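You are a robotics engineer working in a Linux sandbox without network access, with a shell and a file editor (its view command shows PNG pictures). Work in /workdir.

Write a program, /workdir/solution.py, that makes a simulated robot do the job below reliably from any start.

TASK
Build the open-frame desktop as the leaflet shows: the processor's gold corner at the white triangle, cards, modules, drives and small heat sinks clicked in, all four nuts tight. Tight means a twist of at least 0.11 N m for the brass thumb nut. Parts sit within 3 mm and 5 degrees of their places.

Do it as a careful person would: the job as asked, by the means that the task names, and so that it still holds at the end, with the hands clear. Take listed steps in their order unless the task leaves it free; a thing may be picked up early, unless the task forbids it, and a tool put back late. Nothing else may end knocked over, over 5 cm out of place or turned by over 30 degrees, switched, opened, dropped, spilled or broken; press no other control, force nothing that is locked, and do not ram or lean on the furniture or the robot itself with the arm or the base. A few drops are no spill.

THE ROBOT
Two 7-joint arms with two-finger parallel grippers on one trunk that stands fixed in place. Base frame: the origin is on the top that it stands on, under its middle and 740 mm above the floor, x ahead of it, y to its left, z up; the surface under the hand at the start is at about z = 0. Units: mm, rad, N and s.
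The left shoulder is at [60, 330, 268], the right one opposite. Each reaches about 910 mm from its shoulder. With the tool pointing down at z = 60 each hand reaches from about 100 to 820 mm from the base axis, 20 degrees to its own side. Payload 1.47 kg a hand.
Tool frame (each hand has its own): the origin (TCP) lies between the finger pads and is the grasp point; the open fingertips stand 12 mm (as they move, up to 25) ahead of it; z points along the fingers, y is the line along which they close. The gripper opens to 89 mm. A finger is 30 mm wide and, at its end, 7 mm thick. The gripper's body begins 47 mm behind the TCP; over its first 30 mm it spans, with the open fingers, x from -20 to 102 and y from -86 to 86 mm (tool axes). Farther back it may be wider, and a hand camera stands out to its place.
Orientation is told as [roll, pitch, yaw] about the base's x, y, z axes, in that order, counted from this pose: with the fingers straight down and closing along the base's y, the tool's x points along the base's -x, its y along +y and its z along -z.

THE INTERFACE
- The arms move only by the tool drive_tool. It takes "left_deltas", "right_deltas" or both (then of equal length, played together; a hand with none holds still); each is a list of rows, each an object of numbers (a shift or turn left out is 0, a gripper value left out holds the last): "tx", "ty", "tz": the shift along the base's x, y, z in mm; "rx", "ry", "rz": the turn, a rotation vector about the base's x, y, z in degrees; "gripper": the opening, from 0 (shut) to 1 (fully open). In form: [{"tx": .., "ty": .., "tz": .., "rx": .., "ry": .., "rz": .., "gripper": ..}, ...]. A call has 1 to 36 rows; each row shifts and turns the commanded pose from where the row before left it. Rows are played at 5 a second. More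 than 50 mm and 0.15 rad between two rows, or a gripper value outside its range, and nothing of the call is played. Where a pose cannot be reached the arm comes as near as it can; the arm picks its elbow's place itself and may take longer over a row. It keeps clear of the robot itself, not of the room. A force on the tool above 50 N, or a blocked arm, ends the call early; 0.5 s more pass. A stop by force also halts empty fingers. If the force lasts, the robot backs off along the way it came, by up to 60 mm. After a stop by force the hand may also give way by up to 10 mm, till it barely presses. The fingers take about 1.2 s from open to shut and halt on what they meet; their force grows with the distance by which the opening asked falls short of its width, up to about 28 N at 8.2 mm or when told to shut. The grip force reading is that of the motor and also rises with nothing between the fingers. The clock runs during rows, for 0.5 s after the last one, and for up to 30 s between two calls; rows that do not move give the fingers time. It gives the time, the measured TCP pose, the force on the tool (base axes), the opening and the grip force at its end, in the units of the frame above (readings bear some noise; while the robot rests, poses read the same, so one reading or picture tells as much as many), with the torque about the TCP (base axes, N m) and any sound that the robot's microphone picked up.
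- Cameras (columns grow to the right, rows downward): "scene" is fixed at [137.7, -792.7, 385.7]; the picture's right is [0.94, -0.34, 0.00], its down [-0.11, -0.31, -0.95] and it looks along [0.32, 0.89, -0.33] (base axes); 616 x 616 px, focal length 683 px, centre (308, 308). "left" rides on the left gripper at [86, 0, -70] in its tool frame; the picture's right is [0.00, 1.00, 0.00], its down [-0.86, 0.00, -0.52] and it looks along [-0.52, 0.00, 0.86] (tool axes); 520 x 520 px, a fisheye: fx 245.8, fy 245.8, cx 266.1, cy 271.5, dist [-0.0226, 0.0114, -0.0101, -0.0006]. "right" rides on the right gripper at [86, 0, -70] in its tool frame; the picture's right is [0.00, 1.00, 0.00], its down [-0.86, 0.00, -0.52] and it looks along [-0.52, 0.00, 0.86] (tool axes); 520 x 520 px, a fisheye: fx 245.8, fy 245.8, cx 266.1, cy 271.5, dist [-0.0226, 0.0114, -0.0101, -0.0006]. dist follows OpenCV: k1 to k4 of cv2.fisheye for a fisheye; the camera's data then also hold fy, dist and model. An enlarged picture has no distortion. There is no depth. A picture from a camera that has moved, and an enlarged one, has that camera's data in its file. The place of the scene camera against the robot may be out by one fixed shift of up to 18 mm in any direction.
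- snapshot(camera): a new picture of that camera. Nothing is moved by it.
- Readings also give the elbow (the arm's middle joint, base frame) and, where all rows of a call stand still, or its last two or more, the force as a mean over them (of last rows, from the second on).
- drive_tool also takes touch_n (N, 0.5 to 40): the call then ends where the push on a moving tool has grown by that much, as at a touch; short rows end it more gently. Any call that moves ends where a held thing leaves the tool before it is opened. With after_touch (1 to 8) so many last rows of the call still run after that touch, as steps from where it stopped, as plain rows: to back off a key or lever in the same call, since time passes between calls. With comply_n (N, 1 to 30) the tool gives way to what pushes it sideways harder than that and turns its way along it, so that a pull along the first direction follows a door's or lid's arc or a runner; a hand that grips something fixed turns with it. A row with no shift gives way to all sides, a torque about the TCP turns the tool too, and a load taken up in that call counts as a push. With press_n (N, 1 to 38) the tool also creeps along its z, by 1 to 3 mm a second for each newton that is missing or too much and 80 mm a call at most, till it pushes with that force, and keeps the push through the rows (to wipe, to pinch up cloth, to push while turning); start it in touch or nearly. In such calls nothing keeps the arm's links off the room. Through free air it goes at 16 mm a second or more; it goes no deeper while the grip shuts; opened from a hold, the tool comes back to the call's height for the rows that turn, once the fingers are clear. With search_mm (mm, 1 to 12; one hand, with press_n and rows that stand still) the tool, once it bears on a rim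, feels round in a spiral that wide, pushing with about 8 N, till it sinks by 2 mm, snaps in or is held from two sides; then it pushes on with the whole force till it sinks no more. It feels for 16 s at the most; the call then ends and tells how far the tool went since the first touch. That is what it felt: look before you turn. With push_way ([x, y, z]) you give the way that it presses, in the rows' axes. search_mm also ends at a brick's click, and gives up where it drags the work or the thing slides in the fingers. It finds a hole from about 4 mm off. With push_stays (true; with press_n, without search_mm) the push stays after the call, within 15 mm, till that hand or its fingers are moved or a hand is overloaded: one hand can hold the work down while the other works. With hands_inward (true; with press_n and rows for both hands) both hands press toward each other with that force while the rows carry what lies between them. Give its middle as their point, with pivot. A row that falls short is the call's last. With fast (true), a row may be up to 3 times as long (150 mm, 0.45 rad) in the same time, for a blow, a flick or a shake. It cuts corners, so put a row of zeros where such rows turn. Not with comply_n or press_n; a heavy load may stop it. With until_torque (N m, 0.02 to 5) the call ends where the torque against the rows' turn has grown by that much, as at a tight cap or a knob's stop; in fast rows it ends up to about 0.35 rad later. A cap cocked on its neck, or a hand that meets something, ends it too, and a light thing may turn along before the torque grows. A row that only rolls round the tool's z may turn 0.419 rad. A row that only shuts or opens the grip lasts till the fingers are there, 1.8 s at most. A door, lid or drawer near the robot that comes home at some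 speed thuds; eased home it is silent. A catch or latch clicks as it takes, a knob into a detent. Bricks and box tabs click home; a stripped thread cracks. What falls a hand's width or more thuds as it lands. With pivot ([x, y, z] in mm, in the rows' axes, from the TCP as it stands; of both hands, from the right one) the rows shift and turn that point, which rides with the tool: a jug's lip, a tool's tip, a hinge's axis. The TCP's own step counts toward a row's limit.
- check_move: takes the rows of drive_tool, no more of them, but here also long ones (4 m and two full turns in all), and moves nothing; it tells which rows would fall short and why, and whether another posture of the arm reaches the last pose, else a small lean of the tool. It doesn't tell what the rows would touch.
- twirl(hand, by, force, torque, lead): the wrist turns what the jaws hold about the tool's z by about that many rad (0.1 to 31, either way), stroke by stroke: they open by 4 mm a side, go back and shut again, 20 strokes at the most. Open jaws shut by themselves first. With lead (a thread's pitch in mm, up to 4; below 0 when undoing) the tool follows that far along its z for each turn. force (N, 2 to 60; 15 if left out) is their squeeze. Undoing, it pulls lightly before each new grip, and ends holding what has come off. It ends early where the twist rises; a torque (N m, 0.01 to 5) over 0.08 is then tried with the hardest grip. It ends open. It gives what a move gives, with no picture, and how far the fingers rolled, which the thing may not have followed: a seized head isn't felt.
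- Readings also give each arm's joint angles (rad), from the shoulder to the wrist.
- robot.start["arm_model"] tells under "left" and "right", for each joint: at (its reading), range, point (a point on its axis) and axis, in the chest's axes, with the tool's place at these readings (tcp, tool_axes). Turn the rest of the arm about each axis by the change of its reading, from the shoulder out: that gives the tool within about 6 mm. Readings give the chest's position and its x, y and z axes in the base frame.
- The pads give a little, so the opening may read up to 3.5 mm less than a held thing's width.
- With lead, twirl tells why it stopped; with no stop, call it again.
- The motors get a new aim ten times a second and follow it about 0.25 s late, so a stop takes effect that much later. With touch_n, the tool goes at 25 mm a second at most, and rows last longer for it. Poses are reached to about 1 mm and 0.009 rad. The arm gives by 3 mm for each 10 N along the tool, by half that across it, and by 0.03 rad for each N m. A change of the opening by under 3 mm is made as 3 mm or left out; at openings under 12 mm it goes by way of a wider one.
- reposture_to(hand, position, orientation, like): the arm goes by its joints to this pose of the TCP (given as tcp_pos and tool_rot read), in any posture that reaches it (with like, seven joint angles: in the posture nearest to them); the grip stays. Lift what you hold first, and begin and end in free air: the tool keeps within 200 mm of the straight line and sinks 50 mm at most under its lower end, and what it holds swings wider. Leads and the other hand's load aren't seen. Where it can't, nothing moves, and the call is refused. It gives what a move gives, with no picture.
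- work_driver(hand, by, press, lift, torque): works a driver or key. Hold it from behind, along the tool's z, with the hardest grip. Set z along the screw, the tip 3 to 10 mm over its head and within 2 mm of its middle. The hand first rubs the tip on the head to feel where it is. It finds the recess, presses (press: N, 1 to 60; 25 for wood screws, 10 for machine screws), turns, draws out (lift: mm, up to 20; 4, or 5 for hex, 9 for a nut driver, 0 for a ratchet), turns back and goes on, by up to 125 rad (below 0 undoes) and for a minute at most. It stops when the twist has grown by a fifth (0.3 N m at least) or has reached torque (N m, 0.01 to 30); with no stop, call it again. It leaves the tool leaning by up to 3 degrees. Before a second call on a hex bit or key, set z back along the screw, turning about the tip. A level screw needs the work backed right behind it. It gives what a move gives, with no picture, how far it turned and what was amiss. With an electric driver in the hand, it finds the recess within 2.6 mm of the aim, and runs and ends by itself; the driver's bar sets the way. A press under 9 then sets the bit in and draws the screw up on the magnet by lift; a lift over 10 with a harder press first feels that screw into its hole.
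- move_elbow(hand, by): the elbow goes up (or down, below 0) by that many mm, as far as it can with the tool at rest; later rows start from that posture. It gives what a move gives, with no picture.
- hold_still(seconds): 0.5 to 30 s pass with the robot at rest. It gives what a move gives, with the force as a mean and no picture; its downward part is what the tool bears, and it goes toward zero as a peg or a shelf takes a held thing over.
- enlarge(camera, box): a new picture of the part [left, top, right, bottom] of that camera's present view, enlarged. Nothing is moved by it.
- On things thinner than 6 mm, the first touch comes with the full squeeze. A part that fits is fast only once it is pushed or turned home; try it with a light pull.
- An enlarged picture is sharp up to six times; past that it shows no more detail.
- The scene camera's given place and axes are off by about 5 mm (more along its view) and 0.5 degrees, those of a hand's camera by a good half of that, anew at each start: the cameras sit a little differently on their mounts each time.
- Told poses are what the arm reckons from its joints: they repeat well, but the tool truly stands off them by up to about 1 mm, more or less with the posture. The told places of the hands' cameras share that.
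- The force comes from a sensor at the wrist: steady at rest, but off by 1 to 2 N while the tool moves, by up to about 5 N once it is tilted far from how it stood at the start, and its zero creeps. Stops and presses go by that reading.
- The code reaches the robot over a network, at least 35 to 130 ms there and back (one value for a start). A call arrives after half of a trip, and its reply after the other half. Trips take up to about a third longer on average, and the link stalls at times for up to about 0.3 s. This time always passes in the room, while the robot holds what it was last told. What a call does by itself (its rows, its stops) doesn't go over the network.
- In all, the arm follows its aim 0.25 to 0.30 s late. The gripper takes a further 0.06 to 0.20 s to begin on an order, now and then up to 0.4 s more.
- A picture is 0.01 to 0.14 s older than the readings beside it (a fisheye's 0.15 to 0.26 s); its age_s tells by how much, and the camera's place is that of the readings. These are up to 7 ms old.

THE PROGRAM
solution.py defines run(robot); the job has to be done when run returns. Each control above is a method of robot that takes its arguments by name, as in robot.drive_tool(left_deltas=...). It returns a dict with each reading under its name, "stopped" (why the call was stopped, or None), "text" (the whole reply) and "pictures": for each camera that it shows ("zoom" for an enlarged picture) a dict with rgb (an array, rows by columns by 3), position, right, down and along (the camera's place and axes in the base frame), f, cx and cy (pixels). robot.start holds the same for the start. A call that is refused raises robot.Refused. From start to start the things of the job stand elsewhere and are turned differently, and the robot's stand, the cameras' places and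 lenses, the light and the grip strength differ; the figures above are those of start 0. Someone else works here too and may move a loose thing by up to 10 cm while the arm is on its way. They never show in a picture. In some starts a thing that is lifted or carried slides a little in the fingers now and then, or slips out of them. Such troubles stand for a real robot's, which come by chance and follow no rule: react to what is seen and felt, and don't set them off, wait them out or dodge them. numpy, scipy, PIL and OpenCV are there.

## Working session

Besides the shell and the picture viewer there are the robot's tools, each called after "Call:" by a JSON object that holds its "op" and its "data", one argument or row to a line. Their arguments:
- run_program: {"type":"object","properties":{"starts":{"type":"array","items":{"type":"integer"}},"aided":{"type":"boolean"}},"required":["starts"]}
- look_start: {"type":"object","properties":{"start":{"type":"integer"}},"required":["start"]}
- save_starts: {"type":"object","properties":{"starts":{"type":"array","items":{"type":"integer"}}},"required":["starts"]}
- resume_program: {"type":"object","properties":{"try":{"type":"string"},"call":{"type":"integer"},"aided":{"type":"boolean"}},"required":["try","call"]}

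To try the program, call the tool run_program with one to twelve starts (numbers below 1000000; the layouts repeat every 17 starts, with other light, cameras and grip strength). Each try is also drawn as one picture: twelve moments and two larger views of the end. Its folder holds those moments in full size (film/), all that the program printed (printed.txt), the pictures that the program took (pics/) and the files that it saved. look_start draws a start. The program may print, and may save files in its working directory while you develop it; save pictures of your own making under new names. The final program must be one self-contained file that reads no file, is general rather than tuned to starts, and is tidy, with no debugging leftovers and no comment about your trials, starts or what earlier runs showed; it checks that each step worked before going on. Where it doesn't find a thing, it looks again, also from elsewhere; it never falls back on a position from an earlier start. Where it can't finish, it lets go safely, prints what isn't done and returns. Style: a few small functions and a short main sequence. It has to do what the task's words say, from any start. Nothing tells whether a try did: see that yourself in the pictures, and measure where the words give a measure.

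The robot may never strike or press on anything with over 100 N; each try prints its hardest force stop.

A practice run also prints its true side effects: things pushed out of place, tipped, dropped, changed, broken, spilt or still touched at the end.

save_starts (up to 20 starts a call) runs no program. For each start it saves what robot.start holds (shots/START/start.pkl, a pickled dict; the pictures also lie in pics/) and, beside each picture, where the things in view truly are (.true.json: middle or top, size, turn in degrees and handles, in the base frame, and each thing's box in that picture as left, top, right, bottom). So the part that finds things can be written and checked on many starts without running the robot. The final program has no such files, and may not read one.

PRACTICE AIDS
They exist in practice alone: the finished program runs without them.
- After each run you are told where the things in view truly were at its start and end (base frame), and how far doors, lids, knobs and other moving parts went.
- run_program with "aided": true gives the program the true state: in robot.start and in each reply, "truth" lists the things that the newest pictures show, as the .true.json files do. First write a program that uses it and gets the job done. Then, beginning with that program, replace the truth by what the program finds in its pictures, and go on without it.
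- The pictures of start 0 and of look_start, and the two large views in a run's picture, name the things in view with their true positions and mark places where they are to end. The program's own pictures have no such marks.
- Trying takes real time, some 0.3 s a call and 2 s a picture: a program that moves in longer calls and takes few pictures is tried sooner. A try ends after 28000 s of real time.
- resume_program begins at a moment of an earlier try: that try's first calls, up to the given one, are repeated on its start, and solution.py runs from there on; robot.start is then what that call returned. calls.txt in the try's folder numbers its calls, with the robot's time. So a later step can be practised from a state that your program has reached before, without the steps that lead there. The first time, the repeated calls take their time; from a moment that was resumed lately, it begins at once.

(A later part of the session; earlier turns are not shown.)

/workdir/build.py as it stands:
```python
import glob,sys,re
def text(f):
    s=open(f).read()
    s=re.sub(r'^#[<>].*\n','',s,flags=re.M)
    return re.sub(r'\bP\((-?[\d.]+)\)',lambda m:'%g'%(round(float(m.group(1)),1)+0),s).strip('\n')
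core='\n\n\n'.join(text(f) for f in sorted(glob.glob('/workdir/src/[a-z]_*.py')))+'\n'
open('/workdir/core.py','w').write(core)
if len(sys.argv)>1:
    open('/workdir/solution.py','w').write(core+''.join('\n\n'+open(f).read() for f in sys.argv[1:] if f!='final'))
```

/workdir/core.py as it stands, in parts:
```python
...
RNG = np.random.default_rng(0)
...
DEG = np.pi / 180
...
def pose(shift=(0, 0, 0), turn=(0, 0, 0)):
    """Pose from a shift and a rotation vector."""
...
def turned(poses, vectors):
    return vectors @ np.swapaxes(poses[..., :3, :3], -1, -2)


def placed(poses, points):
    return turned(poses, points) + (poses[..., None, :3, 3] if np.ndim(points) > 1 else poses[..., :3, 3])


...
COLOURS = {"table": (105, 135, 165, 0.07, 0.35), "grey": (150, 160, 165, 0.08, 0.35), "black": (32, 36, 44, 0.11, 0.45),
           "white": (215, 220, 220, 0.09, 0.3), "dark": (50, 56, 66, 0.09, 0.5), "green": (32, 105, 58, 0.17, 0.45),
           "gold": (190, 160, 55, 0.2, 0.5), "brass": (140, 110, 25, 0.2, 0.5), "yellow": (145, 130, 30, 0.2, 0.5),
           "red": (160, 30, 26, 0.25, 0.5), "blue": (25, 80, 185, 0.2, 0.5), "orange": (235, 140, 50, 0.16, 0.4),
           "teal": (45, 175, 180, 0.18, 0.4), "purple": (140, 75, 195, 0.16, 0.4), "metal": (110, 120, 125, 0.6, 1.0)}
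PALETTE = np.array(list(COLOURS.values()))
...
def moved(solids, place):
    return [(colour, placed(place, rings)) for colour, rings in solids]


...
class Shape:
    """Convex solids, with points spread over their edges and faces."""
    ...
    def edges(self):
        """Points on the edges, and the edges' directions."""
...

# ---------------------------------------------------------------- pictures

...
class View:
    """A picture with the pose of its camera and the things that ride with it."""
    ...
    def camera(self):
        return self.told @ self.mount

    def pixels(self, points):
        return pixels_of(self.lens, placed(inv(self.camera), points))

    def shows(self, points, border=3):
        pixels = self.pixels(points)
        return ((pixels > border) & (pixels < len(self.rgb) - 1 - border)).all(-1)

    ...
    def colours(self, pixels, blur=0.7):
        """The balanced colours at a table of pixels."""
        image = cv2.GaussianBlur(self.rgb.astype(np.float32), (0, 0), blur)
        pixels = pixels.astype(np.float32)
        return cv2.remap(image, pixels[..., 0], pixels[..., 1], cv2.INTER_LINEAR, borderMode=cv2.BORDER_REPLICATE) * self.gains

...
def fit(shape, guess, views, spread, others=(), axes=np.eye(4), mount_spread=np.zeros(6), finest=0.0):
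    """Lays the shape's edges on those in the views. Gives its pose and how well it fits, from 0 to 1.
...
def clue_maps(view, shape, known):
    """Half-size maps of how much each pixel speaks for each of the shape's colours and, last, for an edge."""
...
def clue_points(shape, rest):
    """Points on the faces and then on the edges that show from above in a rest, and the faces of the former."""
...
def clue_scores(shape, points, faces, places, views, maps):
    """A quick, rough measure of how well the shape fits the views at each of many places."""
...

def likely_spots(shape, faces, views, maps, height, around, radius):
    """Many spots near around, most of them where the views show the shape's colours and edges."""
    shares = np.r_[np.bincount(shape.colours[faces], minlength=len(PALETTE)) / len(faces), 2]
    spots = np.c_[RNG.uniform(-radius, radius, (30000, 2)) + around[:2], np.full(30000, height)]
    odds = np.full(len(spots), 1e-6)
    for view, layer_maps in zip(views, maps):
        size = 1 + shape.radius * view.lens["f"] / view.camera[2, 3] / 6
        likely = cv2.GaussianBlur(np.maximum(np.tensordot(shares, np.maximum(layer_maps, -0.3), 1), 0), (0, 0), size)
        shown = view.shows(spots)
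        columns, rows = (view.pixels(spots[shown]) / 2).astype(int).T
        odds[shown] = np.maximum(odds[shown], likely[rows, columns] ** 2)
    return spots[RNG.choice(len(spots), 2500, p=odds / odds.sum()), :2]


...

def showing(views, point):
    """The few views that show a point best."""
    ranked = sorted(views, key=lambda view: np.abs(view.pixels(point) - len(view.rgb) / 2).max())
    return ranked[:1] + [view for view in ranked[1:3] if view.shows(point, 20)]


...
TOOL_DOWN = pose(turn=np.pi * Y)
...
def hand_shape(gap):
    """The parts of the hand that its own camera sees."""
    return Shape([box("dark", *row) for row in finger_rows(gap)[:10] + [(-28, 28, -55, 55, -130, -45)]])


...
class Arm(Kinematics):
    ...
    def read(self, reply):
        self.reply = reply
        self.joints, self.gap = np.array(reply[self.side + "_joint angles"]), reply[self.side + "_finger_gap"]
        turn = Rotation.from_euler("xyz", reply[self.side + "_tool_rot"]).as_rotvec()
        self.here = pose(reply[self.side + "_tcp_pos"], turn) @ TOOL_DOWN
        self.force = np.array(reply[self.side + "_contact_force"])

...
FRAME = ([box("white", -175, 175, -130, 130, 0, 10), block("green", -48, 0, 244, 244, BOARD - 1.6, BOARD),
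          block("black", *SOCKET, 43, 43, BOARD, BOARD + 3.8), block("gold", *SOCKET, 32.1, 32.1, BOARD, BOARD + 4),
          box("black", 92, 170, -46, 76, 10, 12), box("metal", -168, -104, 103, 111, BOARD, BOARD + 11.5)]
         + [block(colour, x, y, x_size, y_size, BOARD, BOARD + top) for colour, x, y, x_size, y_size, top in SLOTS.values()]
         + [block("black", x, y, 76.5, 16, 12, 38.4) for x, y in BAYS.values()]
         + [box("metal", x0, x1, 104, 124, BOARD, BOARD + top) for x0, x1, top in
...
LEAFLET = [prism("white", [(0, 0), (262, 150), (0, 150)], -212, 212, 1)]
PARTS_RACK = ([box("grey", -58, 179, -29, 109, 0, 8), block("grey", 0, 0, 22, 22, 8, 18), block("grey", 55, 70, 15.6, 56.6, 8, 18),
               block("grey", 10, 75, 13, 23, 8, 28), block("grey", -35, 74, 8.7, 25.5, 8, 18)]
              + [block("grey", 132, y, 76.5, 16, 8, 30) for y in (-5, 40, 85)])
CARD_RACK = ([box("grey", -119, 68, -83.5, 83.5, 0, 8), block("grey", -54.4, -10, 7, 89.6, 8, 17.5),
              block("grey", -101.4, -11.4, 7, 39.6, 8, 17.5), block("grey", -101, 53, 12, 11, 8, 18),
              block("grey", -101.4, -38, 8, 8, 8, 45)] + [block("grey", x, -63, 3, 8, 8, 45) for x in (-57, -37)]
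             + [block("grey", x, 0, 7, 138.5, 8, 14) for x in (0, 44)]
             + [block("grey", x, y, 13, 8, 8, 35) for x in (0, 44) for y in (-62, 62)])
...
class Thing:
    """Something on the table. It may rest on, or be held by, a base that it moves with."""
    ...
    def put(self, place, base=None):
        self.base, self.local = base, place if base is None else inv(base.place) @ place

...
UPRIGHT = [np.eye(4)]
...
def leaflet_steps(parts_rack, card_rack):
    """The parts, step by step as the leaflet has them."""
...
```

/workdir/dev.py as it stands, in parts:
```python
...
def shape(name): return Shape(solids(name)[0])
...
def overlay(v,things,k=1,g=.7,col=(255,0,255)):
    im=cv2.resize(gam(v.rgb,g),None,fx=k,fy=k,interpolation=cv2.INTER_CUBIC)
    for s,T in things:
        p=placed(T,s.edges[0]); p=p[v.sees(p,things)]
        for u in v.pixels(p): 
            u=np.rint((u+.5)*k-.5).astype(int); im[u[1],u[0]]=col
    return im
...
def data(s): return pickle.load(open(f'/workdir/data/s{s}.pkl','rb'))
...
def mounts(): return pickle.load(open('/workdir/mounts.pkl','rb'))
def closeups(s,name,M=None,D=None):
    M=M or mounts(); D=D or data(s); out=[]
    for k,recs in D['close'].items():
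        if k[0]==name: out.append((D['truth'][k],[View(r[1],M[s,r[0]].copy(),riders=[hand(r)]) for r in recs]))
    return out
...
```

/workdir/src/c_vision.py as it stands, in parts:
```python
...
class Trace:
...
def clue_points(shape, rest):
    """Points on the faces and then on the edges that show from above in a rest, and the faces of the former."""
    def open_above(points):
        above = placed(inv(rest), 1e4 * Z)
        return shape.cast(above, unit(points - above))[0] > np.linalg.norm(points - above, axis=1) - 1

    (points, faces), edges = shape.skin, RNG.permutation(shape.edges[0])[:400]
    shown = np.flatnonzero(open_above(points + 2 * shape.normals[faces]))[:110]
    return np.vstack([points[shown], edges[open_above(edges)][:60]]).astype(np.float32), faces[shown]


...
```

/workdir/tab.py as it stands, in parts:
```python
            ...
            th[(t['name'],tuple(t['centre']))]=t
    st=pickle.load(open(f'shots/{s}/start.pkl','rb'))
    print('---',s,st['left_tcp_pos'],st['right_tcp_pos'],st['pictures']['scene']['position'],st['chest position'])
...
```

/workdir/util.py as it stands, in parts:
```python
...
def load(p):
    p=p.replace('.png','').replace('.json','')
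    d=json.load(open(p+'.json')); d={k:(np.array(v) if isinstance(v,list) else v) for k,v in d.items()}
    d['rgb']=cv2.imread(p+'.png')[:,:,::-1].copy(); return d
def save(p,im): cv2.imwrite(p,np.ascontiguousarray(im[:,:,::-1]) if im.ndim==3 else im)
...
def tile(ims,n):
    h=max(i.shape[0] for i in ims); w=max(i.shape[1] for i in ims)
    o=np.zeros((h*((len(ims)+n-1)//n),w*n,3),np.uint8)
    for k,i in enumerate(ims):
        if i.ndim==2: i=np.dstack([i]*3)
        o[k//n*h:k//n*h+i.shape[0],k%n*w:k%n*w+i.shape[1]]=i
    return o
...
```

View /workdir/v/a.png

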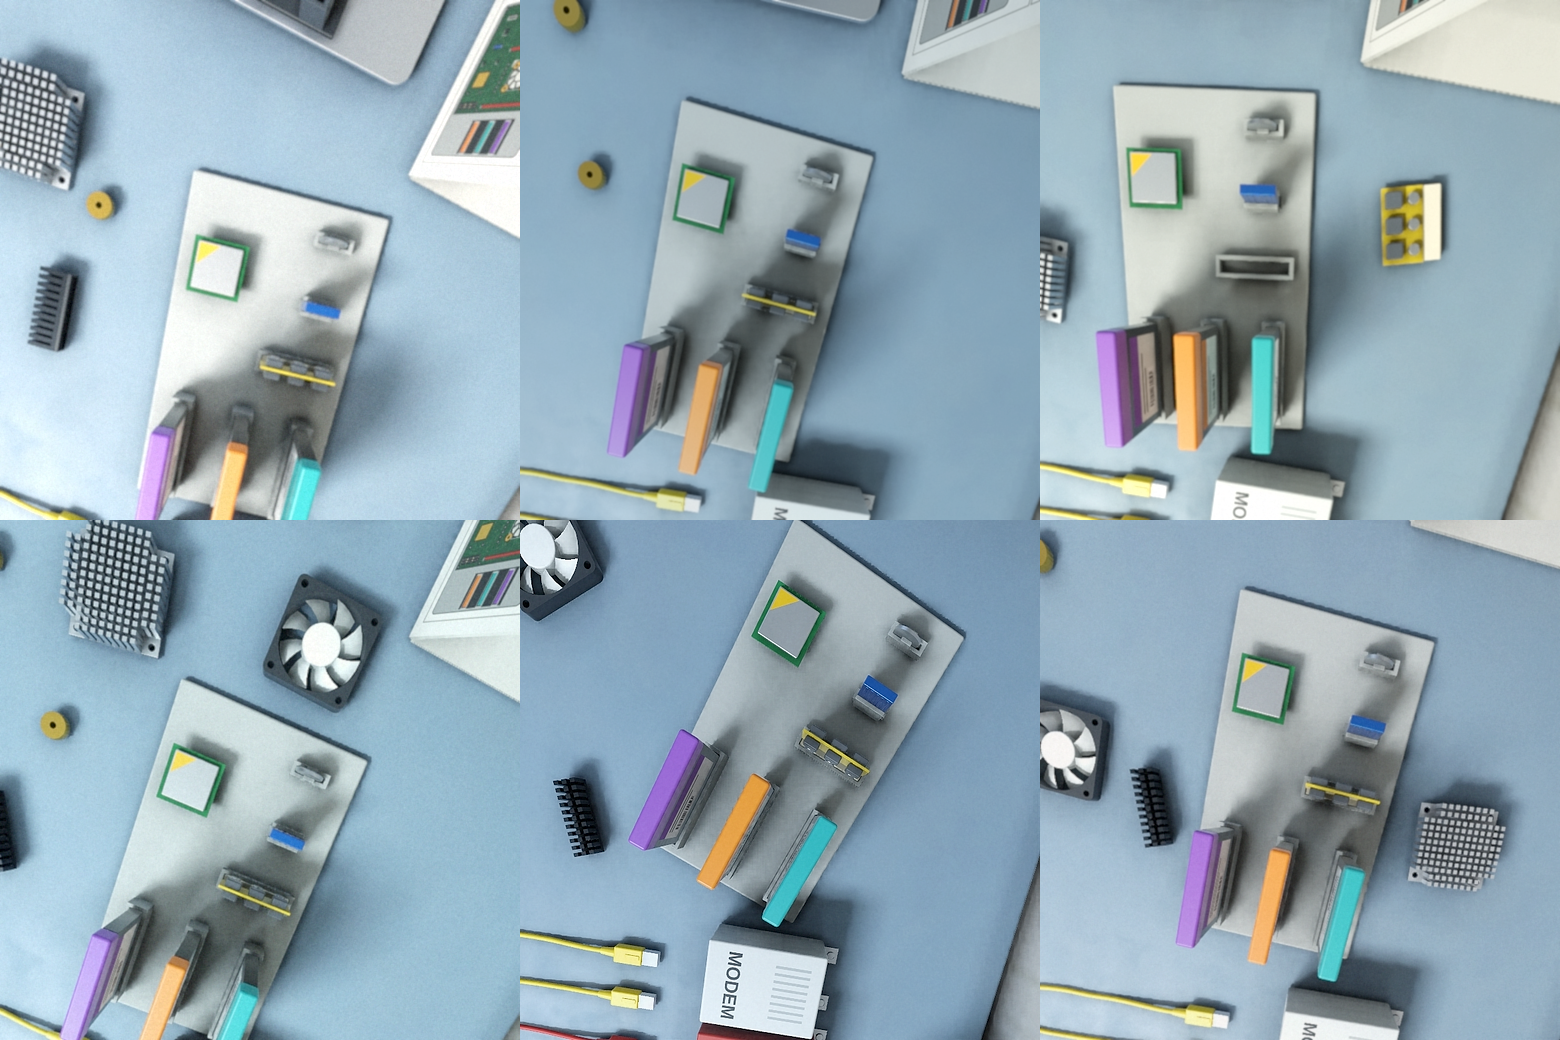

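```bash
cd /workdir; export OMP_NUM_THREADS=1 OPENBLAS_NUM_THREADS=1
python3 - <<'E'
p='src/c_vision.py'; t=open(p).read()
a=t.index('def likely_spots'); b=t.index('def showing')
t=t[:a]+'''def likely_spots(shape, faces, views, maps, height, around, radius, count):
    """Many spots near around, most of them where the views show the shape's colours and edges."""
    shares = np.r_[np.bincount(shape.colours[faces], minlength=len(PALETTE)) / len(faces), 2]
    spots = np.c_[RNG.uniform(-radius, radius, (5 * count, 2)) + around[:2], np.full(5 * count, height)]
    odds = np.full(len(spots), 1e-6)
    for view, layer_maps in zip(views, maps):
        size = 1 + shape.radius * view.lens["f"] / view.camera[2, 3] / 6
        likely = cv2.GaussianBlur(np.maximum(np.tensordot(shares, np.maximum(layer_maps, -0.3), 1), 0), (0, 0), size)
        shown = view.shows(spots)
        columns, rows = (view.pixels(spots[shown]) / 2).astype(int).T
        odds[shown] = np.maximum(odds[shown], likely[rows, columns] ** 2)
    return spots[RNG.choice(len(spots), count, p=odds / odds.sum()), :2]


def hunt(shape, rests, views, around, radius, known=(), under=(), lean=0.0, floors=(0, 0), spin=np.pi):
    """Searches the table near around for a shape that lies in one of its rests. Gives (pose, quality) pairs, the best first.

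    known things hide what lies behind them, and the shape may lie on those under it, with its lowest corner between floors.
    """
    maps, hopes = [clue_maps(view, shape, known) for view in views], []
    hull, count = shape.corners[ConvexHull(shape.corners).vertices], int(np.clip(100 * radius, 6000, 24000))
    for rest in rests:
        points, faces = clue_points(shape, rest)
        middle = points.mean(0)

        def places_of(states):
            places = pose(states[:, :3], states[:, 3:] * [1, 1, 0]) @ pose(turn=states[:, 3:] * Z) @ rest
            places[:, 2, 3] = np.clip(states[:, 2], *floors) - turned(places, hull - middle)[..., 2].min(1)
            return places @ pose(-middle)

        height = np.mean(floors) - turned(rest, hull - middle)[:, 2].min()
        states = np.c_[likely_spots(shape, faces, views, maps, height, around, radius, count),
                       RNG.uniform((floors[0], -lean / 2, -lean / 2, -spin), (floors[1], lean / 2, lean / 2, spin), (count, 4))]
        jitter = np.array([shape.radius / 8, shape.radius / 8, np.ptp(floors) / 2, lean / 2, lean / 2, spin / 16])
        for keep in (80, 50, 30, 20, 12, 8, 5):
            scores = clue_scores(shape, points, faces, places_of(states), views, maps)
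            best = []
            while len(best) < keep and scores.max() > -99:
                best.append((scores.max(), states[scores.argmax()]))
                apart = states - best[-1][1]
                scores[(np.hypot(*apart.T[:2]) < shape.radius / 3) & (np.cos(apart[:, 5]) > 0.85)] = -99
            states = np.repeat([state for _, state in best], 50, 0)
            states += jitter * RNG.normal(size=states.shape) * RNG.random((len(states), 1)) * (np.arange(len(states)) % 50 > 0)[:, None]
            jitter *= 0.75
        hopes += [(score, places_of(state[None])[0]) for score, state in best]
    hopes.sort(key=lambda hope: -hope[0])
    spread = np.array([2.5, 2.5, 0.3 + np.ptp(floors) / 4, 0.003 + lean / 3, 0.003 + lean / 3, 0.06])
    fits = [fit(shape, place, showing(views, placed(place, shape.middle)), spread, list(known) + list(under), finest=0.35)
            for score, place in hopes[:6] if score > 0.5 * hopes[0][0]]
    return sorted(fits, key=lambda found: -found[1]) or [(hopes[0][1], 0.0)]


'''+t[b:]
open(p,'w').write(t)
E
python3 build.py
cat > t5.py <<'E'
from dev import *
import time,sys
from core import *
M=mounts()
for s in map(int,sys.argv[1:]):
    D=data(s); V=[View(r[1],M[s,r[0]].copy(),riders=[(hand_shape(89),r[3])]) for r in D['survey']+D['cal']]
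    V=V[:len(D['survey'])]+V[len(D['survey'])::3]
    fr=Thing('frame',FRAME); fr.put(M[s,'left','F']); pr,cr=Thing('pr',PARTS_RACK),Thing('cr',CARD_RACK)
    parts=[p for st in leaflet_steps(pr,cr) for p in st]; T=list(D['truth'].values()); known=[(fr.shape,fr.place)]; o=[]
    st=pickle.load(open(f'shots/{s}/start.pkl','rb')); V0=[View(st['pictures'][k],M[s,k].copy(),riders=[(hand_shape(89),pose(st[k+'_tcp_pos'])@TOOL_DOWN)]) for k in('left','right')]
    lf=Shape(LEAFLET); r=hunt(lf,UPRIGHT,V0,np.array([620,100]),200,known,spin=.25); known.append((lf,r[0][0])); o.append('leaf %s %.2f'%(r[0][0][:2,3].round(),r[0][1]))
    for rack,key in((pr,'drive'),(cr,'memory')):
        t0=time.time(); mk=Shape([x for p in parts if key in p.name for x in moved(p.shape.solids,pose(p.home[1]))]); sh=Shape(rack.shape.solids+mk.solids)
        r0=hunt(mk,UPRIGHT,V,np.array([330,100]),520,known,floors=(8,8))
        r=[fit(sh,p@pose(mk.middle,a*Z)@pose(-mk.middle),showing(V,placed(p,mk.middle)),np.array([3,3,.3,.003,.003,.04]),known,finest=.35) for p,_ in r0[:3] for a in(0,np.pi)]
        r.sort(key=lambda f:-f[1])
        for r in (r,hunt(sh,UPRIGHT,V,np.array([330,100]),520,known)):
            rack.put(r[0][0])
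            e=[min(np.linalg.norm(placed(rack.place@pose(p.home[1]),p.shape.middle)-t['centre']) for t in T if t['name']==p.name) for p in parts if key in p.name]
            o.append('%s %s e%.0f'%(rack.name,[round(float(q),2) for _,q in r[:2]],max(e)))
    print(s,*o,'%.0fs'%(time.time()-t0),flush=True)
E
python3 t5.py 0 1 2 3 4 5 6 7 8 > o1.txt & python3 t5.py 9 10 11 12 13 14 15 16 > o2.txt; wait; cat o1.txt o2.txt
```

```text
0 leaf [539. 118.] 0.48 pr [0.11, 0.05] e825 pr [0.48, 0.15] e1 cr [0.35, 0.35] e0 cr [0.33, 0.05] e0 4s
1 leaf [539. 216.] 0.47 pr [0.31, 0.14] e2 pr [0.11, 0.09] e835 cr [0.44, 0.44] e1 cr [0.41, 0.16] e0 4s
2 leaf [525. 166.] 0.57 pr [0.05, 0.04] e854 pr [0.46, 0.1] e2 cr [0.32, 0.31] e1 cr [0.33, 0.2] e1 3s
3 leaf [545.  81.] 0.49 pr [0.05, 0.05] e22 pr [0.37, 0.06] e1 cr [0.38, 0.38] e2 cr [0.23, 0.15] e2 4s
4 leaf [542. 130.] 0.51 pr [0.39, 0.19] e1 pr [0.37, 0.09] e1 cr [0.42, 0.42] e1 cr [0.43, 0.12] e1 4s
5 leaf [524. 221.] 0.61 pr [0.1, 0.1] e842 pr [0.09, 0.08] e179 cr [0.29, 0.29] e1 cr [0.07, 0.04] e579 4s
6 leaf [540. 130.] 0.51 pr [0.44, 0.19] e2 pr [0.11, 0.07] e63 cr [0.26, 0.26] e0 cr [0.04, 0.04] e632 4s
7 leaf [491. 123.] 0.50 pr [0.39, 0.38] e1 pr [0.39, 0.09] e1 cr [0.42, 0.39] e1 cr [0.4, 0.22] e2 3s
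8 leaf [540. 244.] 0.26 pr [0.06, 0.05] e823 pr [0.36, 0.11] e2 cr [0.32, 0.19] e1 cr [0.31, 0.06] e1 3s
9 leaf [531. 204.] 0.45 pr [0.51, 0.09] e1 pr [0.51, 0.06] e1 cr [0.25, 0.16] e1 cr [0.26, 0.06] e1 4s
10 leaf [521. 111.] 0.48 pr [0.22, 0.1] e16 pr [0.07, 0.07] e31 cr [0.28, 0.19] e2 cr [0.08, 0.04] e651 5s
11 leaf [475. 224.] 0.49 pr [0.51, 0.51] e1 pr [0.52, 0.08] e1 cr [0.33, 0.33] e2 cr [0.34, 0.05] e2 3s
12 leaf [529. 164.] 0.53 pr [0.42, 0.08] e1 pr [0.43, 0.04] e1 cr [0.29, 0.28] e1 cr [0.12, 0.08] e590 3s
13 leaf [540. 138.] 0.51 pr [0.44, 0.19] e1 pr [0.46, 0.06] e1 cr [0.28, 0.27] e1 cr [0.27, 0.07] e1 4s
14 leaf [623. 106.] 0.22 pr [0.09, 0.06] e532 pr [0.43, 0.18] e2 cr [0.36, 0.35] e1 cr [0.16, 0.13] e365 3s
15 leaf [543. 151.] 0.58 pr [0.38, 0.16] e1 pr [0.07, 0.07] e874 cr [0.4, 0.24] e2 cr [0.41, 0.05] e2 4s
16 leaf [539. 129.] 0.65 pr [0.39, 0.14] e1 pr [0.11, 0.06] e170 cr [0.4, 0.39] e1 cr [0.4, 0.1] e1 4s
```

```bash
cd /workdir; export OMP_NUM_THREADS=1 OPENBLAS_NUM_THREADS=1
cat > t.py <<'E'
from dev import *
import core
from core import *
M=mounts(); ims=[]
for s in (0,2,5):
    D=data(s); V=[View(r[1],M[s,r[0]].copy(),riders=[(hand_shape(89),r[3])]) for r in D['survey']]
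    pr,cr=Thing('pr',PARTS_RACK),Thing('cr',CARD_RACK); parts=[p for st in leaflet_steps(pr,cr) for p in st]
    mk=Shape([x for p in parts if 'drive' in p.name for x in moved(p.shape.solids,pose(p.home[1]))]); sh=Shape(pr.shape.solids+mk.solids)
    t=[t for t in D['truth'].values() if 'orange' in t['name']][0]; T=pose([*t['centre'][:2],0],t['yaw']*DEG*Z)@pose((-132,-40,0))
    known=[(Shape(FRAME),M[s,'left','F'])]
    T=fit(sh,T,showing(V,T[:3,3]),np.array([2,2,.3,.003,.003,.02]))[0]
    for S in(mk,sh):
        maps=[clue_maps(v,S,known) for v in V]; p,f=clue_points(S,np.eye(4))
        r=hunt(S,UPRIGHT,V,np.array([330,100]),520,known,floors=(S.low[2],)*2)
        print(s,len(p),len(f),np.bincount(S.colours[f]),clue_scores(S,p,f,np.array([T]+[x for x,_ in r]),V,maps).round(2),[placed(x,S.middle)[:2].round().tolist() for x,_ in r])
    v=showing(V,T[:3,3])[0]; m=clue_maps(v,sh,known); names=list(COLOURS)
    ims+=[cv2.pyrDown(overlay(v,[(sh,T)]))]+[np.clip(128+80*m[k]*(3 if k<0 else 1),0,255).astype(np.uint8) for k in(names.index('grey'),names.index('orange'),names.index('teal'),names.index('purple'),-1)]
save('v/a.png',tile(ims,6))
E
python3 t.py
```

```text
0 170 110 [ 0  0  0  0 63  0  0  0  0  0  0  4  2  5 36] [0.59 0.43 0.47 0.87 0.58 0.46] [[472.0, -317.0], [479.0, -276.0], [517.0, -294.0], [481.0, -297.0], [474.0, -194.0]]
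0 170 110 [ 0 49  0  0 25  0  0  0  0  0  0  0  0  6 30] [1.22 1.23 0.64 0.69 0.76 0.82] [[479.0, -252.0], [593.0, 235.0], [538.0, 229.0], [576.0, 222.0], [587.0, -9.0]]
2 170 110 [ 0  0  0  0 62  0  0  0  0  0  0  7  3  6 32] [1.27 1.29 0.67 0.8  0.71 0.36] [[502.0, -301.0], [500.0, -340.0], [490.0, -320.0], [486.0, -283.0], [491.0, -310.0]]
2 170 110 [ 0 50  0  0 30  0  0  0  0  0  0  4  4  5 17] [1.14 1.11 0.83 0.59 0.67 0.61] [[494.0, -230.0], [576.0, 86.0], [588.0, 11.0], [597.0, 61.0], [566.0, 261.0]]
5 170 110 [ 0  0  0  0 73  0  0  0  0  0  0  3  4  3 27] [0.94 1.13 0.81 0.8  0.88 0.72] [[495.0, -219.0], [433.0, 552.0], [453.0, 552.0], [499.0, -206.0], [513.0, -152.0]]
5 170 110 [ 0 53  0  0 22  0  0  0  0  0  0  6  3  5 21] [0.63 0.55 0.61 0.4  0.59 0.4 ] [[578.0, 266.0], [573.0, 130.0], [431.0, -104.0], [551.0, 307.0], [563.0, 386.0]]
```

View /workdir/v/a.png

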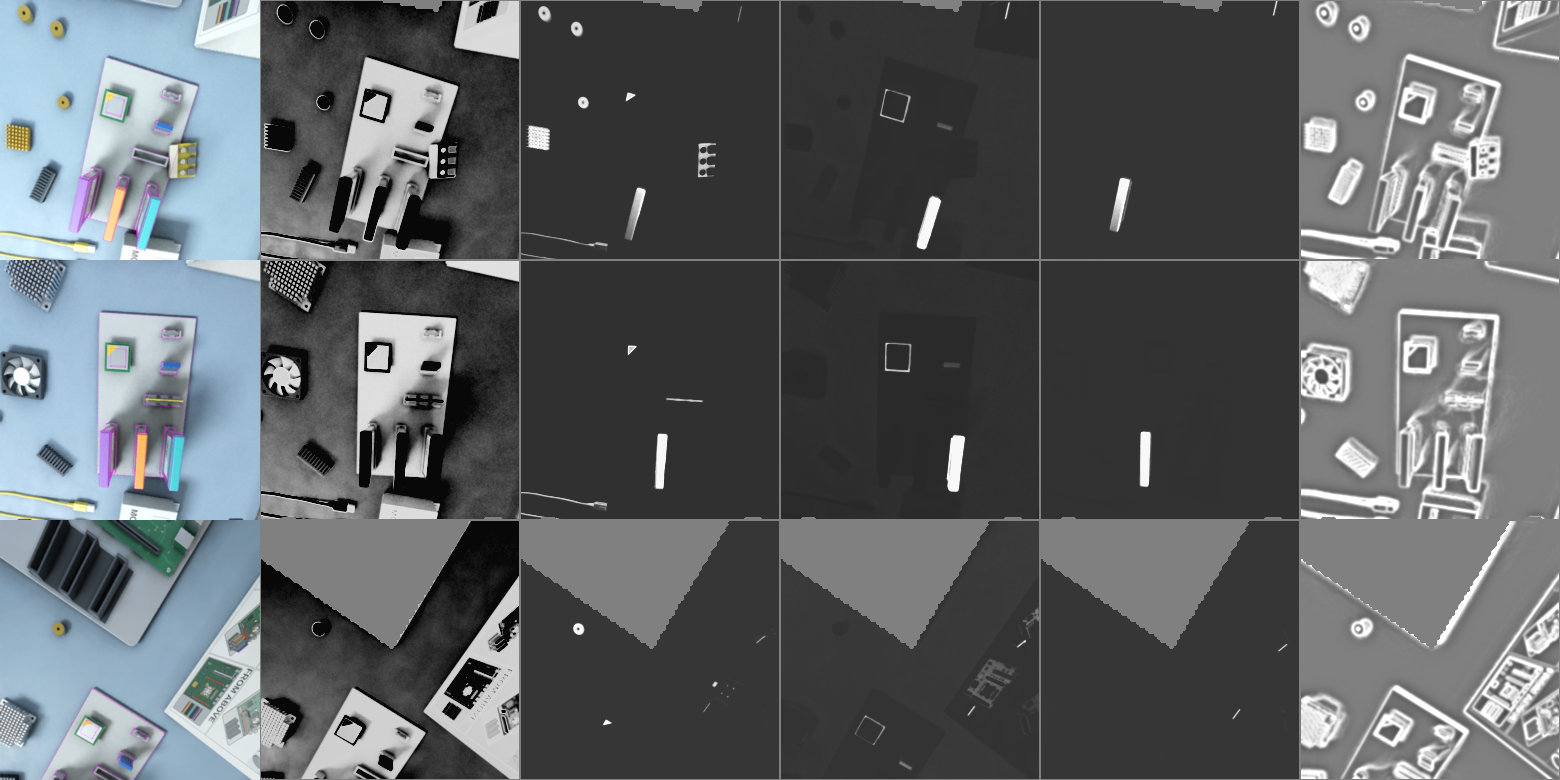

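```bash
cd /workdir; export OMP_NUM_THREADS=1 OPENBLAS_NUM_THREADS=1
python3 - <<'E'
p='src/c_vision.py'; t=open(p).read()
t=t.replace('''    shown = np.flatnonzero(open_above(points + 2 * shape.normals[faces]))[:110]
''','''    odds = open_above(points + 2 * shape.normals[faces]) * (0.25 + turned(rest, shape.normals[faces])[:, 2].clip(0))
    odds /= np.sqrt(np.bincount(shape.colours[faces], odds) + 1)[shape.colours[faces]]
    shown = RNG.choice(len(faces), 110, p=odds / odds.sum())
''')
open(p,'w').write(t)
E
python3 build.py
python3 t5.py 0 1 2 3 4 5 6 7 8 > o1.txt & python3 t5.py 9 10 11 12 13 14 15 16 > o2.txt; wait; cat o1.txt o2.txt
```

```text
0 leaf [539. 118.] 0.48 pr [0.46, 0.18] e1 pr [0.46, 0.16] e1 cr [0.32, 0.31] e0 cr [0.3, 0.05] e0 4s
1 leaf [540. 167.] 0.22 pr [0.31, 0.3] e1 pr [0.28, 0.08] e1 cr [0.42, 0.42] e1 cr [0.23, 0.21] e95 4s
2 leaf [525. 166.] 0.55 pr [0.48, 0.23] e2 pr [0.49] e2 cr [0.36, 0.36] e1 cr [0.37, 0.16] e1 3s
3 leaf [545.  81.] 0.49 pr [0.35, 0.18] e1 pr [0.37, 0.22] e1 cr [0.37, 0.23] e2 cr [0.34, 0.18] e2 4s
4 leaf [542. 130.] 0.46 pr [0.38, 0.38] e1 pr [0.34, 0.11] e1 cr [0.43, 0.42] e1 cr [0.42, 0.15] e1 4s
5 leaf [524. 221.] 0.60 pr [0.37, 0.17] e1 pr [0.37, 0.09] e1 cr [0.3, 0.22] e1 cr [0.25, 0.05] e1 4s
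6 leaf [540. 130.] 0.54 pr [0.44, 0.18] e2 pr [0.44, 0.15] e2 cr [0.26, 0.26] e0 cr [0.12, 0.05] e567 4s
7 leaf [491. 123.] 0.49 pr [0.41, 0.17] e1 pr [0.42] e1 cr [0.4, 0.39] e1 cr [0.4, 0.11] e1 4s
8 leaf [539. 230.] 0.47 pr [0.36, 0.15] e2 pr [0.37] e2 cr [0.31, 0.31] e1 cr [0.3] e1 3s
9 leaf [531. 204.] 0.45 pr [0.47, 0.22] e1 pr [0.48] e1 cr [0.26, 0.19] e1 cr [0.26, 0.2] e1 5s
10 leaf [521. 111.] 0.49 pr [0.42, 0.22] e1 pr [0.38, 0.13] e1 cr [0.28, 0.19] e2 cr [0.27, 0.04] e2 5s
11 leaf [473. 131.] 0.25 pr [0.5, 0.2] e1 pr [0.5] e1 cr [0.35, 0.34] e2 cr [0.34] e2 3s
12 leaf [529. 164.] 0.57 pr [0.46, 0.16] e1 pr [0.46, 0.06] e1 cr [0.32, 0.17] e1 cr [0.3, 0.06] e2 3s
13 leaf [539. 138.] 0.49 pr [0.46, 0.17] e1 pr [0.45] e1 cr [0.29, 0.29] e1 cr [0.28, 0.07] e1 4s
14 leaf [489.  80.] 0.65 pr [0.44, 0.42] e2 pr [0.43, 0.06] e2 cr [0.37, 0.25] e1 cr [0.37] e1 4s
15 leaf [543. 151.] 0.54 pr [0.39, 0.15] e2 pr [0.42] e1 cr [0.39, 0.38] e2 cr [0.4, 0.15] e2 4s
16 leaf [538.  43.] 0.25 pr [0.38, 0.15] e1 pr [0.39] e1 cr [0.42, 0.41] e1 cr [0.22, 0.04] e20 4s
```

```bash
cd /workdir; export OMP_NUM_THREADS=1 OPENBLAS_NUM_THREADS=1
cat > t6.py <<'E'
from dev import *
import time,sys
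from core import *
M=mounts()
for s in map(int,sys.argv[1:]):
    D=data(s); V=[View(r[1],M[s,r[0]].copy(),riders=[(hand_shape(89),r[3])]) for r in D['survey']+D['cal']]
    V=V[:len(D['survey'])]+V[len(D['survey'])::3]
    fr=Thing('frame',FRAME); fr.put(M[s,'left','F']); pr,cr=Thing('pr',PARTS_RACK),Thing('cr',CARD_RACK)
    parts=[p for st in leaflet_steps(pr,cr) for p in st]; T=list(D['truth'].values()); known=[(fr.shape,fr.place)]; o=[]
    st=pickle.load(open(f'shots/{s}/start.pkl','rb')); V0=[View(st['pictures'][k],M[s,k].copy(),riders=[(hand_shape(89),pose(st[k+'_tcp_pos'])@TOOL_DOWN)]) for k in('left','right')]
    lf=Shape(LEAFLET); r=sorted([hunt(lf,UPRIGHT,V0,np.array([620,100]),200,known,spin=.25)[0] for _ in range(3)],key=lambda f:-f[1]); known.append((lf,r[0][0]))
    under=[]; t0=time.time()
    for rack,key in((pr,'drive'),(cr,'memory')):
        mk=Shape([x for p in parts if key in p.name for x in moved(p.shape.solids,pose(p.home[1]))]); sh=Shape(rack.shape.solids+mk.solids)
        r0=hunt(mk,UPRIGHT,V,np.array([330,100]),520,known,floors=(8,8))
        r=[fit(sh,p@pose(mk.middle,a*Z)@pose(-mk.middle),showing(V,placed(p,mk.middle)),np.array([3,3,.3,.003,.003,.04]),known,finest=.35) for p,_ in r0[:3] for a in(0,np.pi)]
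        rack.put(max(r,key=lambda f:f[1])[0]); under.append((rack.shape,rack.place))
    def err(p,place):
        return min([np.linalg.norm(placed(place,p.shape.middle)-t['centre']) for t in T if t['name']==p.name] or [-1])
    for p in sorted(parts,key=lambda p:(p.home is None,-('drive' in p.name or 'mem' in p.name),-p.shape.radius)):
        a=''
        if p.home:
            h=p.home[0].place@pose(p.home[1]); r=max((fit(p.shape,h@pose(turn=k*np.pi*Z),showing(V,h[:3,3]),np.array([1,1,.3,.04,.04,.02]),known+under,finest=.35) for k in range(1)),key=lambda f:f[1]); a='H%.2f/%.0f'%(r[1],err(p,r[0])); best=r
        if not p.home or any(k in p.name for k in('card','power')):
            r=hunt(p.shape,([] if p.home else UPRIGHT)+p.lying,V,np.array([330,100]),520,known,under,lean=.25 if p.home else 0,floors=(0,9 if p.home else 0)); a+=' %.2f/%.0f'%(r[0][1],err(p,r[0][0]))
            best=r[0] if not p.home or r[0][1]>best[1] else best
            if 'nut' in p.name: a=' %.2f(%.2f)'%(r[0][1],r[1][1] if len(r)>1 else 0)
        p.put(best[0]); known.append((p.shape,p.place)); o.append(p.name.split()[-1 if 'nut' in p.name else 0][:3]+' '+a.strip())
    pickle.dump((fr.place,known[1][1],pr.place,cr.place,[p.place for p in parts]),open(f'data/lay{s}.pkl','wb'))
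    print(s,*o,'%.0fs'%(time.time()-t0),flush=True)
E
python3 t6.py 0 1 2 3 4 5 6 7 8 > o1.txt & python3 t6.py 9 10 11 12 13 14 15 16 > o2.txt; wait; cat o1.txt o2.txt | sed 's/0\././g'
```

```text
0 mem H.35/0 mem H.33/0 ora H.33/1 tea H.23/90 pur H.19/88 gra H.72/5 .32/35 net H.06/62 .38/4 pow H.02/198 .47/2 pro H.00/276 fla H.00/255 coi H.00/341 pro .59/1 coo .60/1 reg .64/5 chi .54/0 nut .13(.13) nut .10(.10) nut .09(.09) nut .13(.13) 32s
1 mem H.30/11 mem H.23/11 ora H.44/1 tea H.45/1 pur H.40/2 gra H.21/146 .70/6 net H.11/78 .09/879 pow H.18/1 .15/296 pro H.32/2 fla H.29/1 coi H.36/1 pro .60/0 coo .46/2 reg .46/1 chi .49/1 nut .20(.20) nut .12(.12) nut .13(.12) nut .11(.10) 25s
2 mem H.32/1 mem H.28/1 ora H.43/1 tea H.56/2 pur H.48/2 gra H.30/121 .66/5 net H.42/5 .08/129 pow H.29/2 .19/246 pro H.58/1 fla H.39/2 coi H.29/2 pro .67/1 coo .64/1 reg .74/1 chi .44/1 nut .17(.17) nut .17(.17) nut .13(.13) nut .14(.14) 26s
3 mem H.40/1 mem H.47/1 ora H.15/2 tea H.47/1 pur H.36/1 gra H.70/6 .25/742 net H.06/86 .45/7 pow H.21/0 .13/242 pro H.35/1 fla H.34/0 coi H.33/1 pro .64/0 coo .55/1 reg .63/1 chi .35/1 nut .11(.11) nut .11(.11) nut .10(.10) nut .09(.09) 31s
4 mem H.34/1 mem H.34/1 ora H.39/1 tea H.50/2 pur H.32/1 gra H.17/180 .65/5 net H.08/80 .59/5 pow H.23/1 .13/459 pro H.41/0 fla H.36/1 coi H.28/1 pro .59/0 coo .56/1 reg .15/768 chi .51/1 nut .14(.14) nut .11(.11) nut .10(.10) nut .11(.11) 29s
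5 mem H.34/1 mem H.41/1 ora H.56/1 tea H.53/1 pur H.53/1 gra H.73/4 .31/32 net H.31/4 .05/770 pow H.10/62 .15/240 pro H.45/1 fla H.41/1 coi H.51/2 pro .15/208 coo .15/115 reg .35/201 chi .57/1 nut .18(.18) nut .16(.16) nut .18(.18) nut .13(.13) 27s
6 mem H.32/1 mem H.37/0 ora H.34/0 tea H.58/2 pur H.44/2 gra H.13/55 .49/5 net H.06/66 .36/5 pow H.21/2 .17/258 pro H.38/1 fla H.40/2 coi H.33/2 pro .66/1 coo .55/2 reg .65/1 chi .49/1 nut .16(.16) nut .16(.16) nut .16(.15) nut .15(.15) 28s
7 mem H.37/1 mem H.36/1 ora H.35/1 tea H.47/1 pur H.34/1 gra H.23/114 .65/5 net H.09/74 .40/6 pow H.15/121 .50/1 pro H.38/0 fla H.25/1 coi H.42/1 pro .64/0 coo .55/1 reg .44/6 chi .50/0 nut .16(.16) nut .18(.17) nut .15(.15) nut .13(.13) 23s
8 mem H.40/0 mem H.36/1 ora H.30/2 tea H.45/2 pur H.37/1 gra H.82/5 .28/38 net H.06/107 .24/4 pow H.20/1 .15/434 pro H.37/1 fla H.26/3 coi H.27/2 pro .62/1 coo .54/1 reg .26/792 chi .37/6 nut .14(.11) nut .10(.10) nut .10(.10) nut .07(.07) 22s
9 mem H.40/2 mem H.36/0 ora H.58/1 tea H.68/1 pur H.52/1 gra H.71/5 .28/31 net H.06/34 .46/6 pow H.19/92 .58/2 pro H.45/1 fla H.51/2 coi H.37/2 pro .62/1 coo .66/1 reg .74/1 chi .55/1 nut .18(.18) nut .14(.14) nut .16(.16) nut .15(.15) 31s
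10 mem H.29/11 mem H.32/12 ora H.32/1 tea H.48/1 pur H.38/1 gra H.57/17 .23/31 net H.21/17 .11/21 pow H.23/1 .15/209 pro H.46/1 fla H.41/1 coi H.36/1 pro .56/1 coo .61/1 reg .46/1 chi .34/0 nut .13(.12) nut .11(.11) nut .10(.09) nut .08(.08) 27s
11 mem H.23/14 mem H.25/14 ora H.66/1 tea H.66/1 pur H.52/1 gra H.74/8 .19/36 net H.07/88 .43/6 pow H.34/1 .13/419 pro H.49/1 fla H.52/1 coi H.30/1 pro .61/1 coo .64/2 reg .23/162 chi .39/1 nut .17(.17) nut .16(.16) nut .18(.18) nut .19(.19) 27s
12 mem H.34/1 mem H.30/1 ora H.34/1 tea H.56/1 pur H.44/1 gra H.57/6 .28/33 net H.08/251 .41/5 pow H.26/1 .13/222 pro H.38/0 fla H.37/1 coi H.31/1 pro .63/1 coo .57/1 reg .28/748 chi .47/1 nut .16(.16) nut .14(.14) nut .12(.12) nut .03(.02) 25s
13 mem H.32/1 mem H.34/2 ora H.47/1 tea H.51/1 pur H.50/1 gra H.63/6 .19/598 net H.05/66 .34/6 pow H.14/56 .39/3 pro H.55/1 fla H.37/1 coi H.30/1 pro .62/1 coo .66/2 reg .57/3 chi .45/1 nut .19(.19) nut .14(.14) nut .11(.11) nut .14(.14) 28s
14 mem H.37/1 mem H.63/0 ora H.37/2 tea H.54/2 pur H.38/2 gra H.69/5 .27/43 net H.10/79 .15/7 pow H.13/105 .60/1 pro H.38/1 fla H.43/2 coi H.44/1 pro .59/1 coo .62/1 reg .72/1 chi .50/1 nut .14(.13) nut .16(.16) nut .14(.14) nut .13(.13) 28s
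15 mem H.38/2 mem H.34/2 ora H.28/1 tea H.49/2 pur H.42/2 gra H.21/123 .70/6 net H.05/34 .12/160 pow H.21/1 .11/270 pro H.36/2 fla H.22/2 coi H.28/1 pro .51/1 coo .56/2 reg .61/1 chi .56/0 nut .14(.14) nut .11(.11) nut .09(.09) nut .09(.08) 29s
16 mem H.39/1 mem H.38/1 ora H.24/1 tea H.48/2 pur H.38/1 gra H.21/182 .65/4 net H.10/57 .55/5 pow H.23/1 .19/231 pro H.35/1 fla H.38/1 coi H.26/1 pro .61/1 coo .51/1 reg .70/1 chi .45/1 nut .13(.13) nut .12(.12) nut .12(.12) nut .08(.08) 25s
```

```bash
cd /workdir; export OMP_NUM_THREADS=1 OPENBLAS_NUM_THREADS=1
cat > t.py <<'E'
from dev import *
from core import *
M=mounts(); ims=[]; seen=set()
for s in (4,8):
    D=data(s)
    for t in D['truth'].values():
        if t['name'] not in seen and t['tilt']<3: print(t['name'],t['size']); seen.add(t['name'])
    for t,V in closeups(s,'brass thumb nut',M,D):
        S=shape('NUT'); T,q=hunt(S,UPRIGHT,V,t['centre'],10)[0]; print(q,T[:3,3])
        for v in V: ims.append(overlay(v,[(S,T)])[100:420,100:420])
save('v/a.png',tile(ims,4))
E
python3 t.py
```

```text
computer frame [350.0, 260.0, 80.0]
processor [38.0, 38.0, 5.0]
processor cooler [60.0, 60.0, 26.0]
cooler fan [60.0, 60.0, 15.0]
memory stick [7.0, 133.0, 36.0]
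teal disk drive [70.0, 12.0, 106.0]
orange disk drive [70.0, 12.0, 106.0]
purple disk drive [70.0, 12.0, 106.0]
power module [13.0, 52.0, 42.0]
flash module [7.0, 23.0, 44.0]
chipset heat sink [34.0, 34.0, 14.0]
regulator heat sink [56.0, 16.0, 22.0]
brass thumb nut [18.0, 18.0, 11.0]
0.24678323602790012 [ 3.12769898e+02 -8.60594797e+01 -2.93367038e-01]
graphics card [18.0, 149.0, 72.0]
0.25693054257115283 [125.32975553 -10.58468616  -0.30855892]
```

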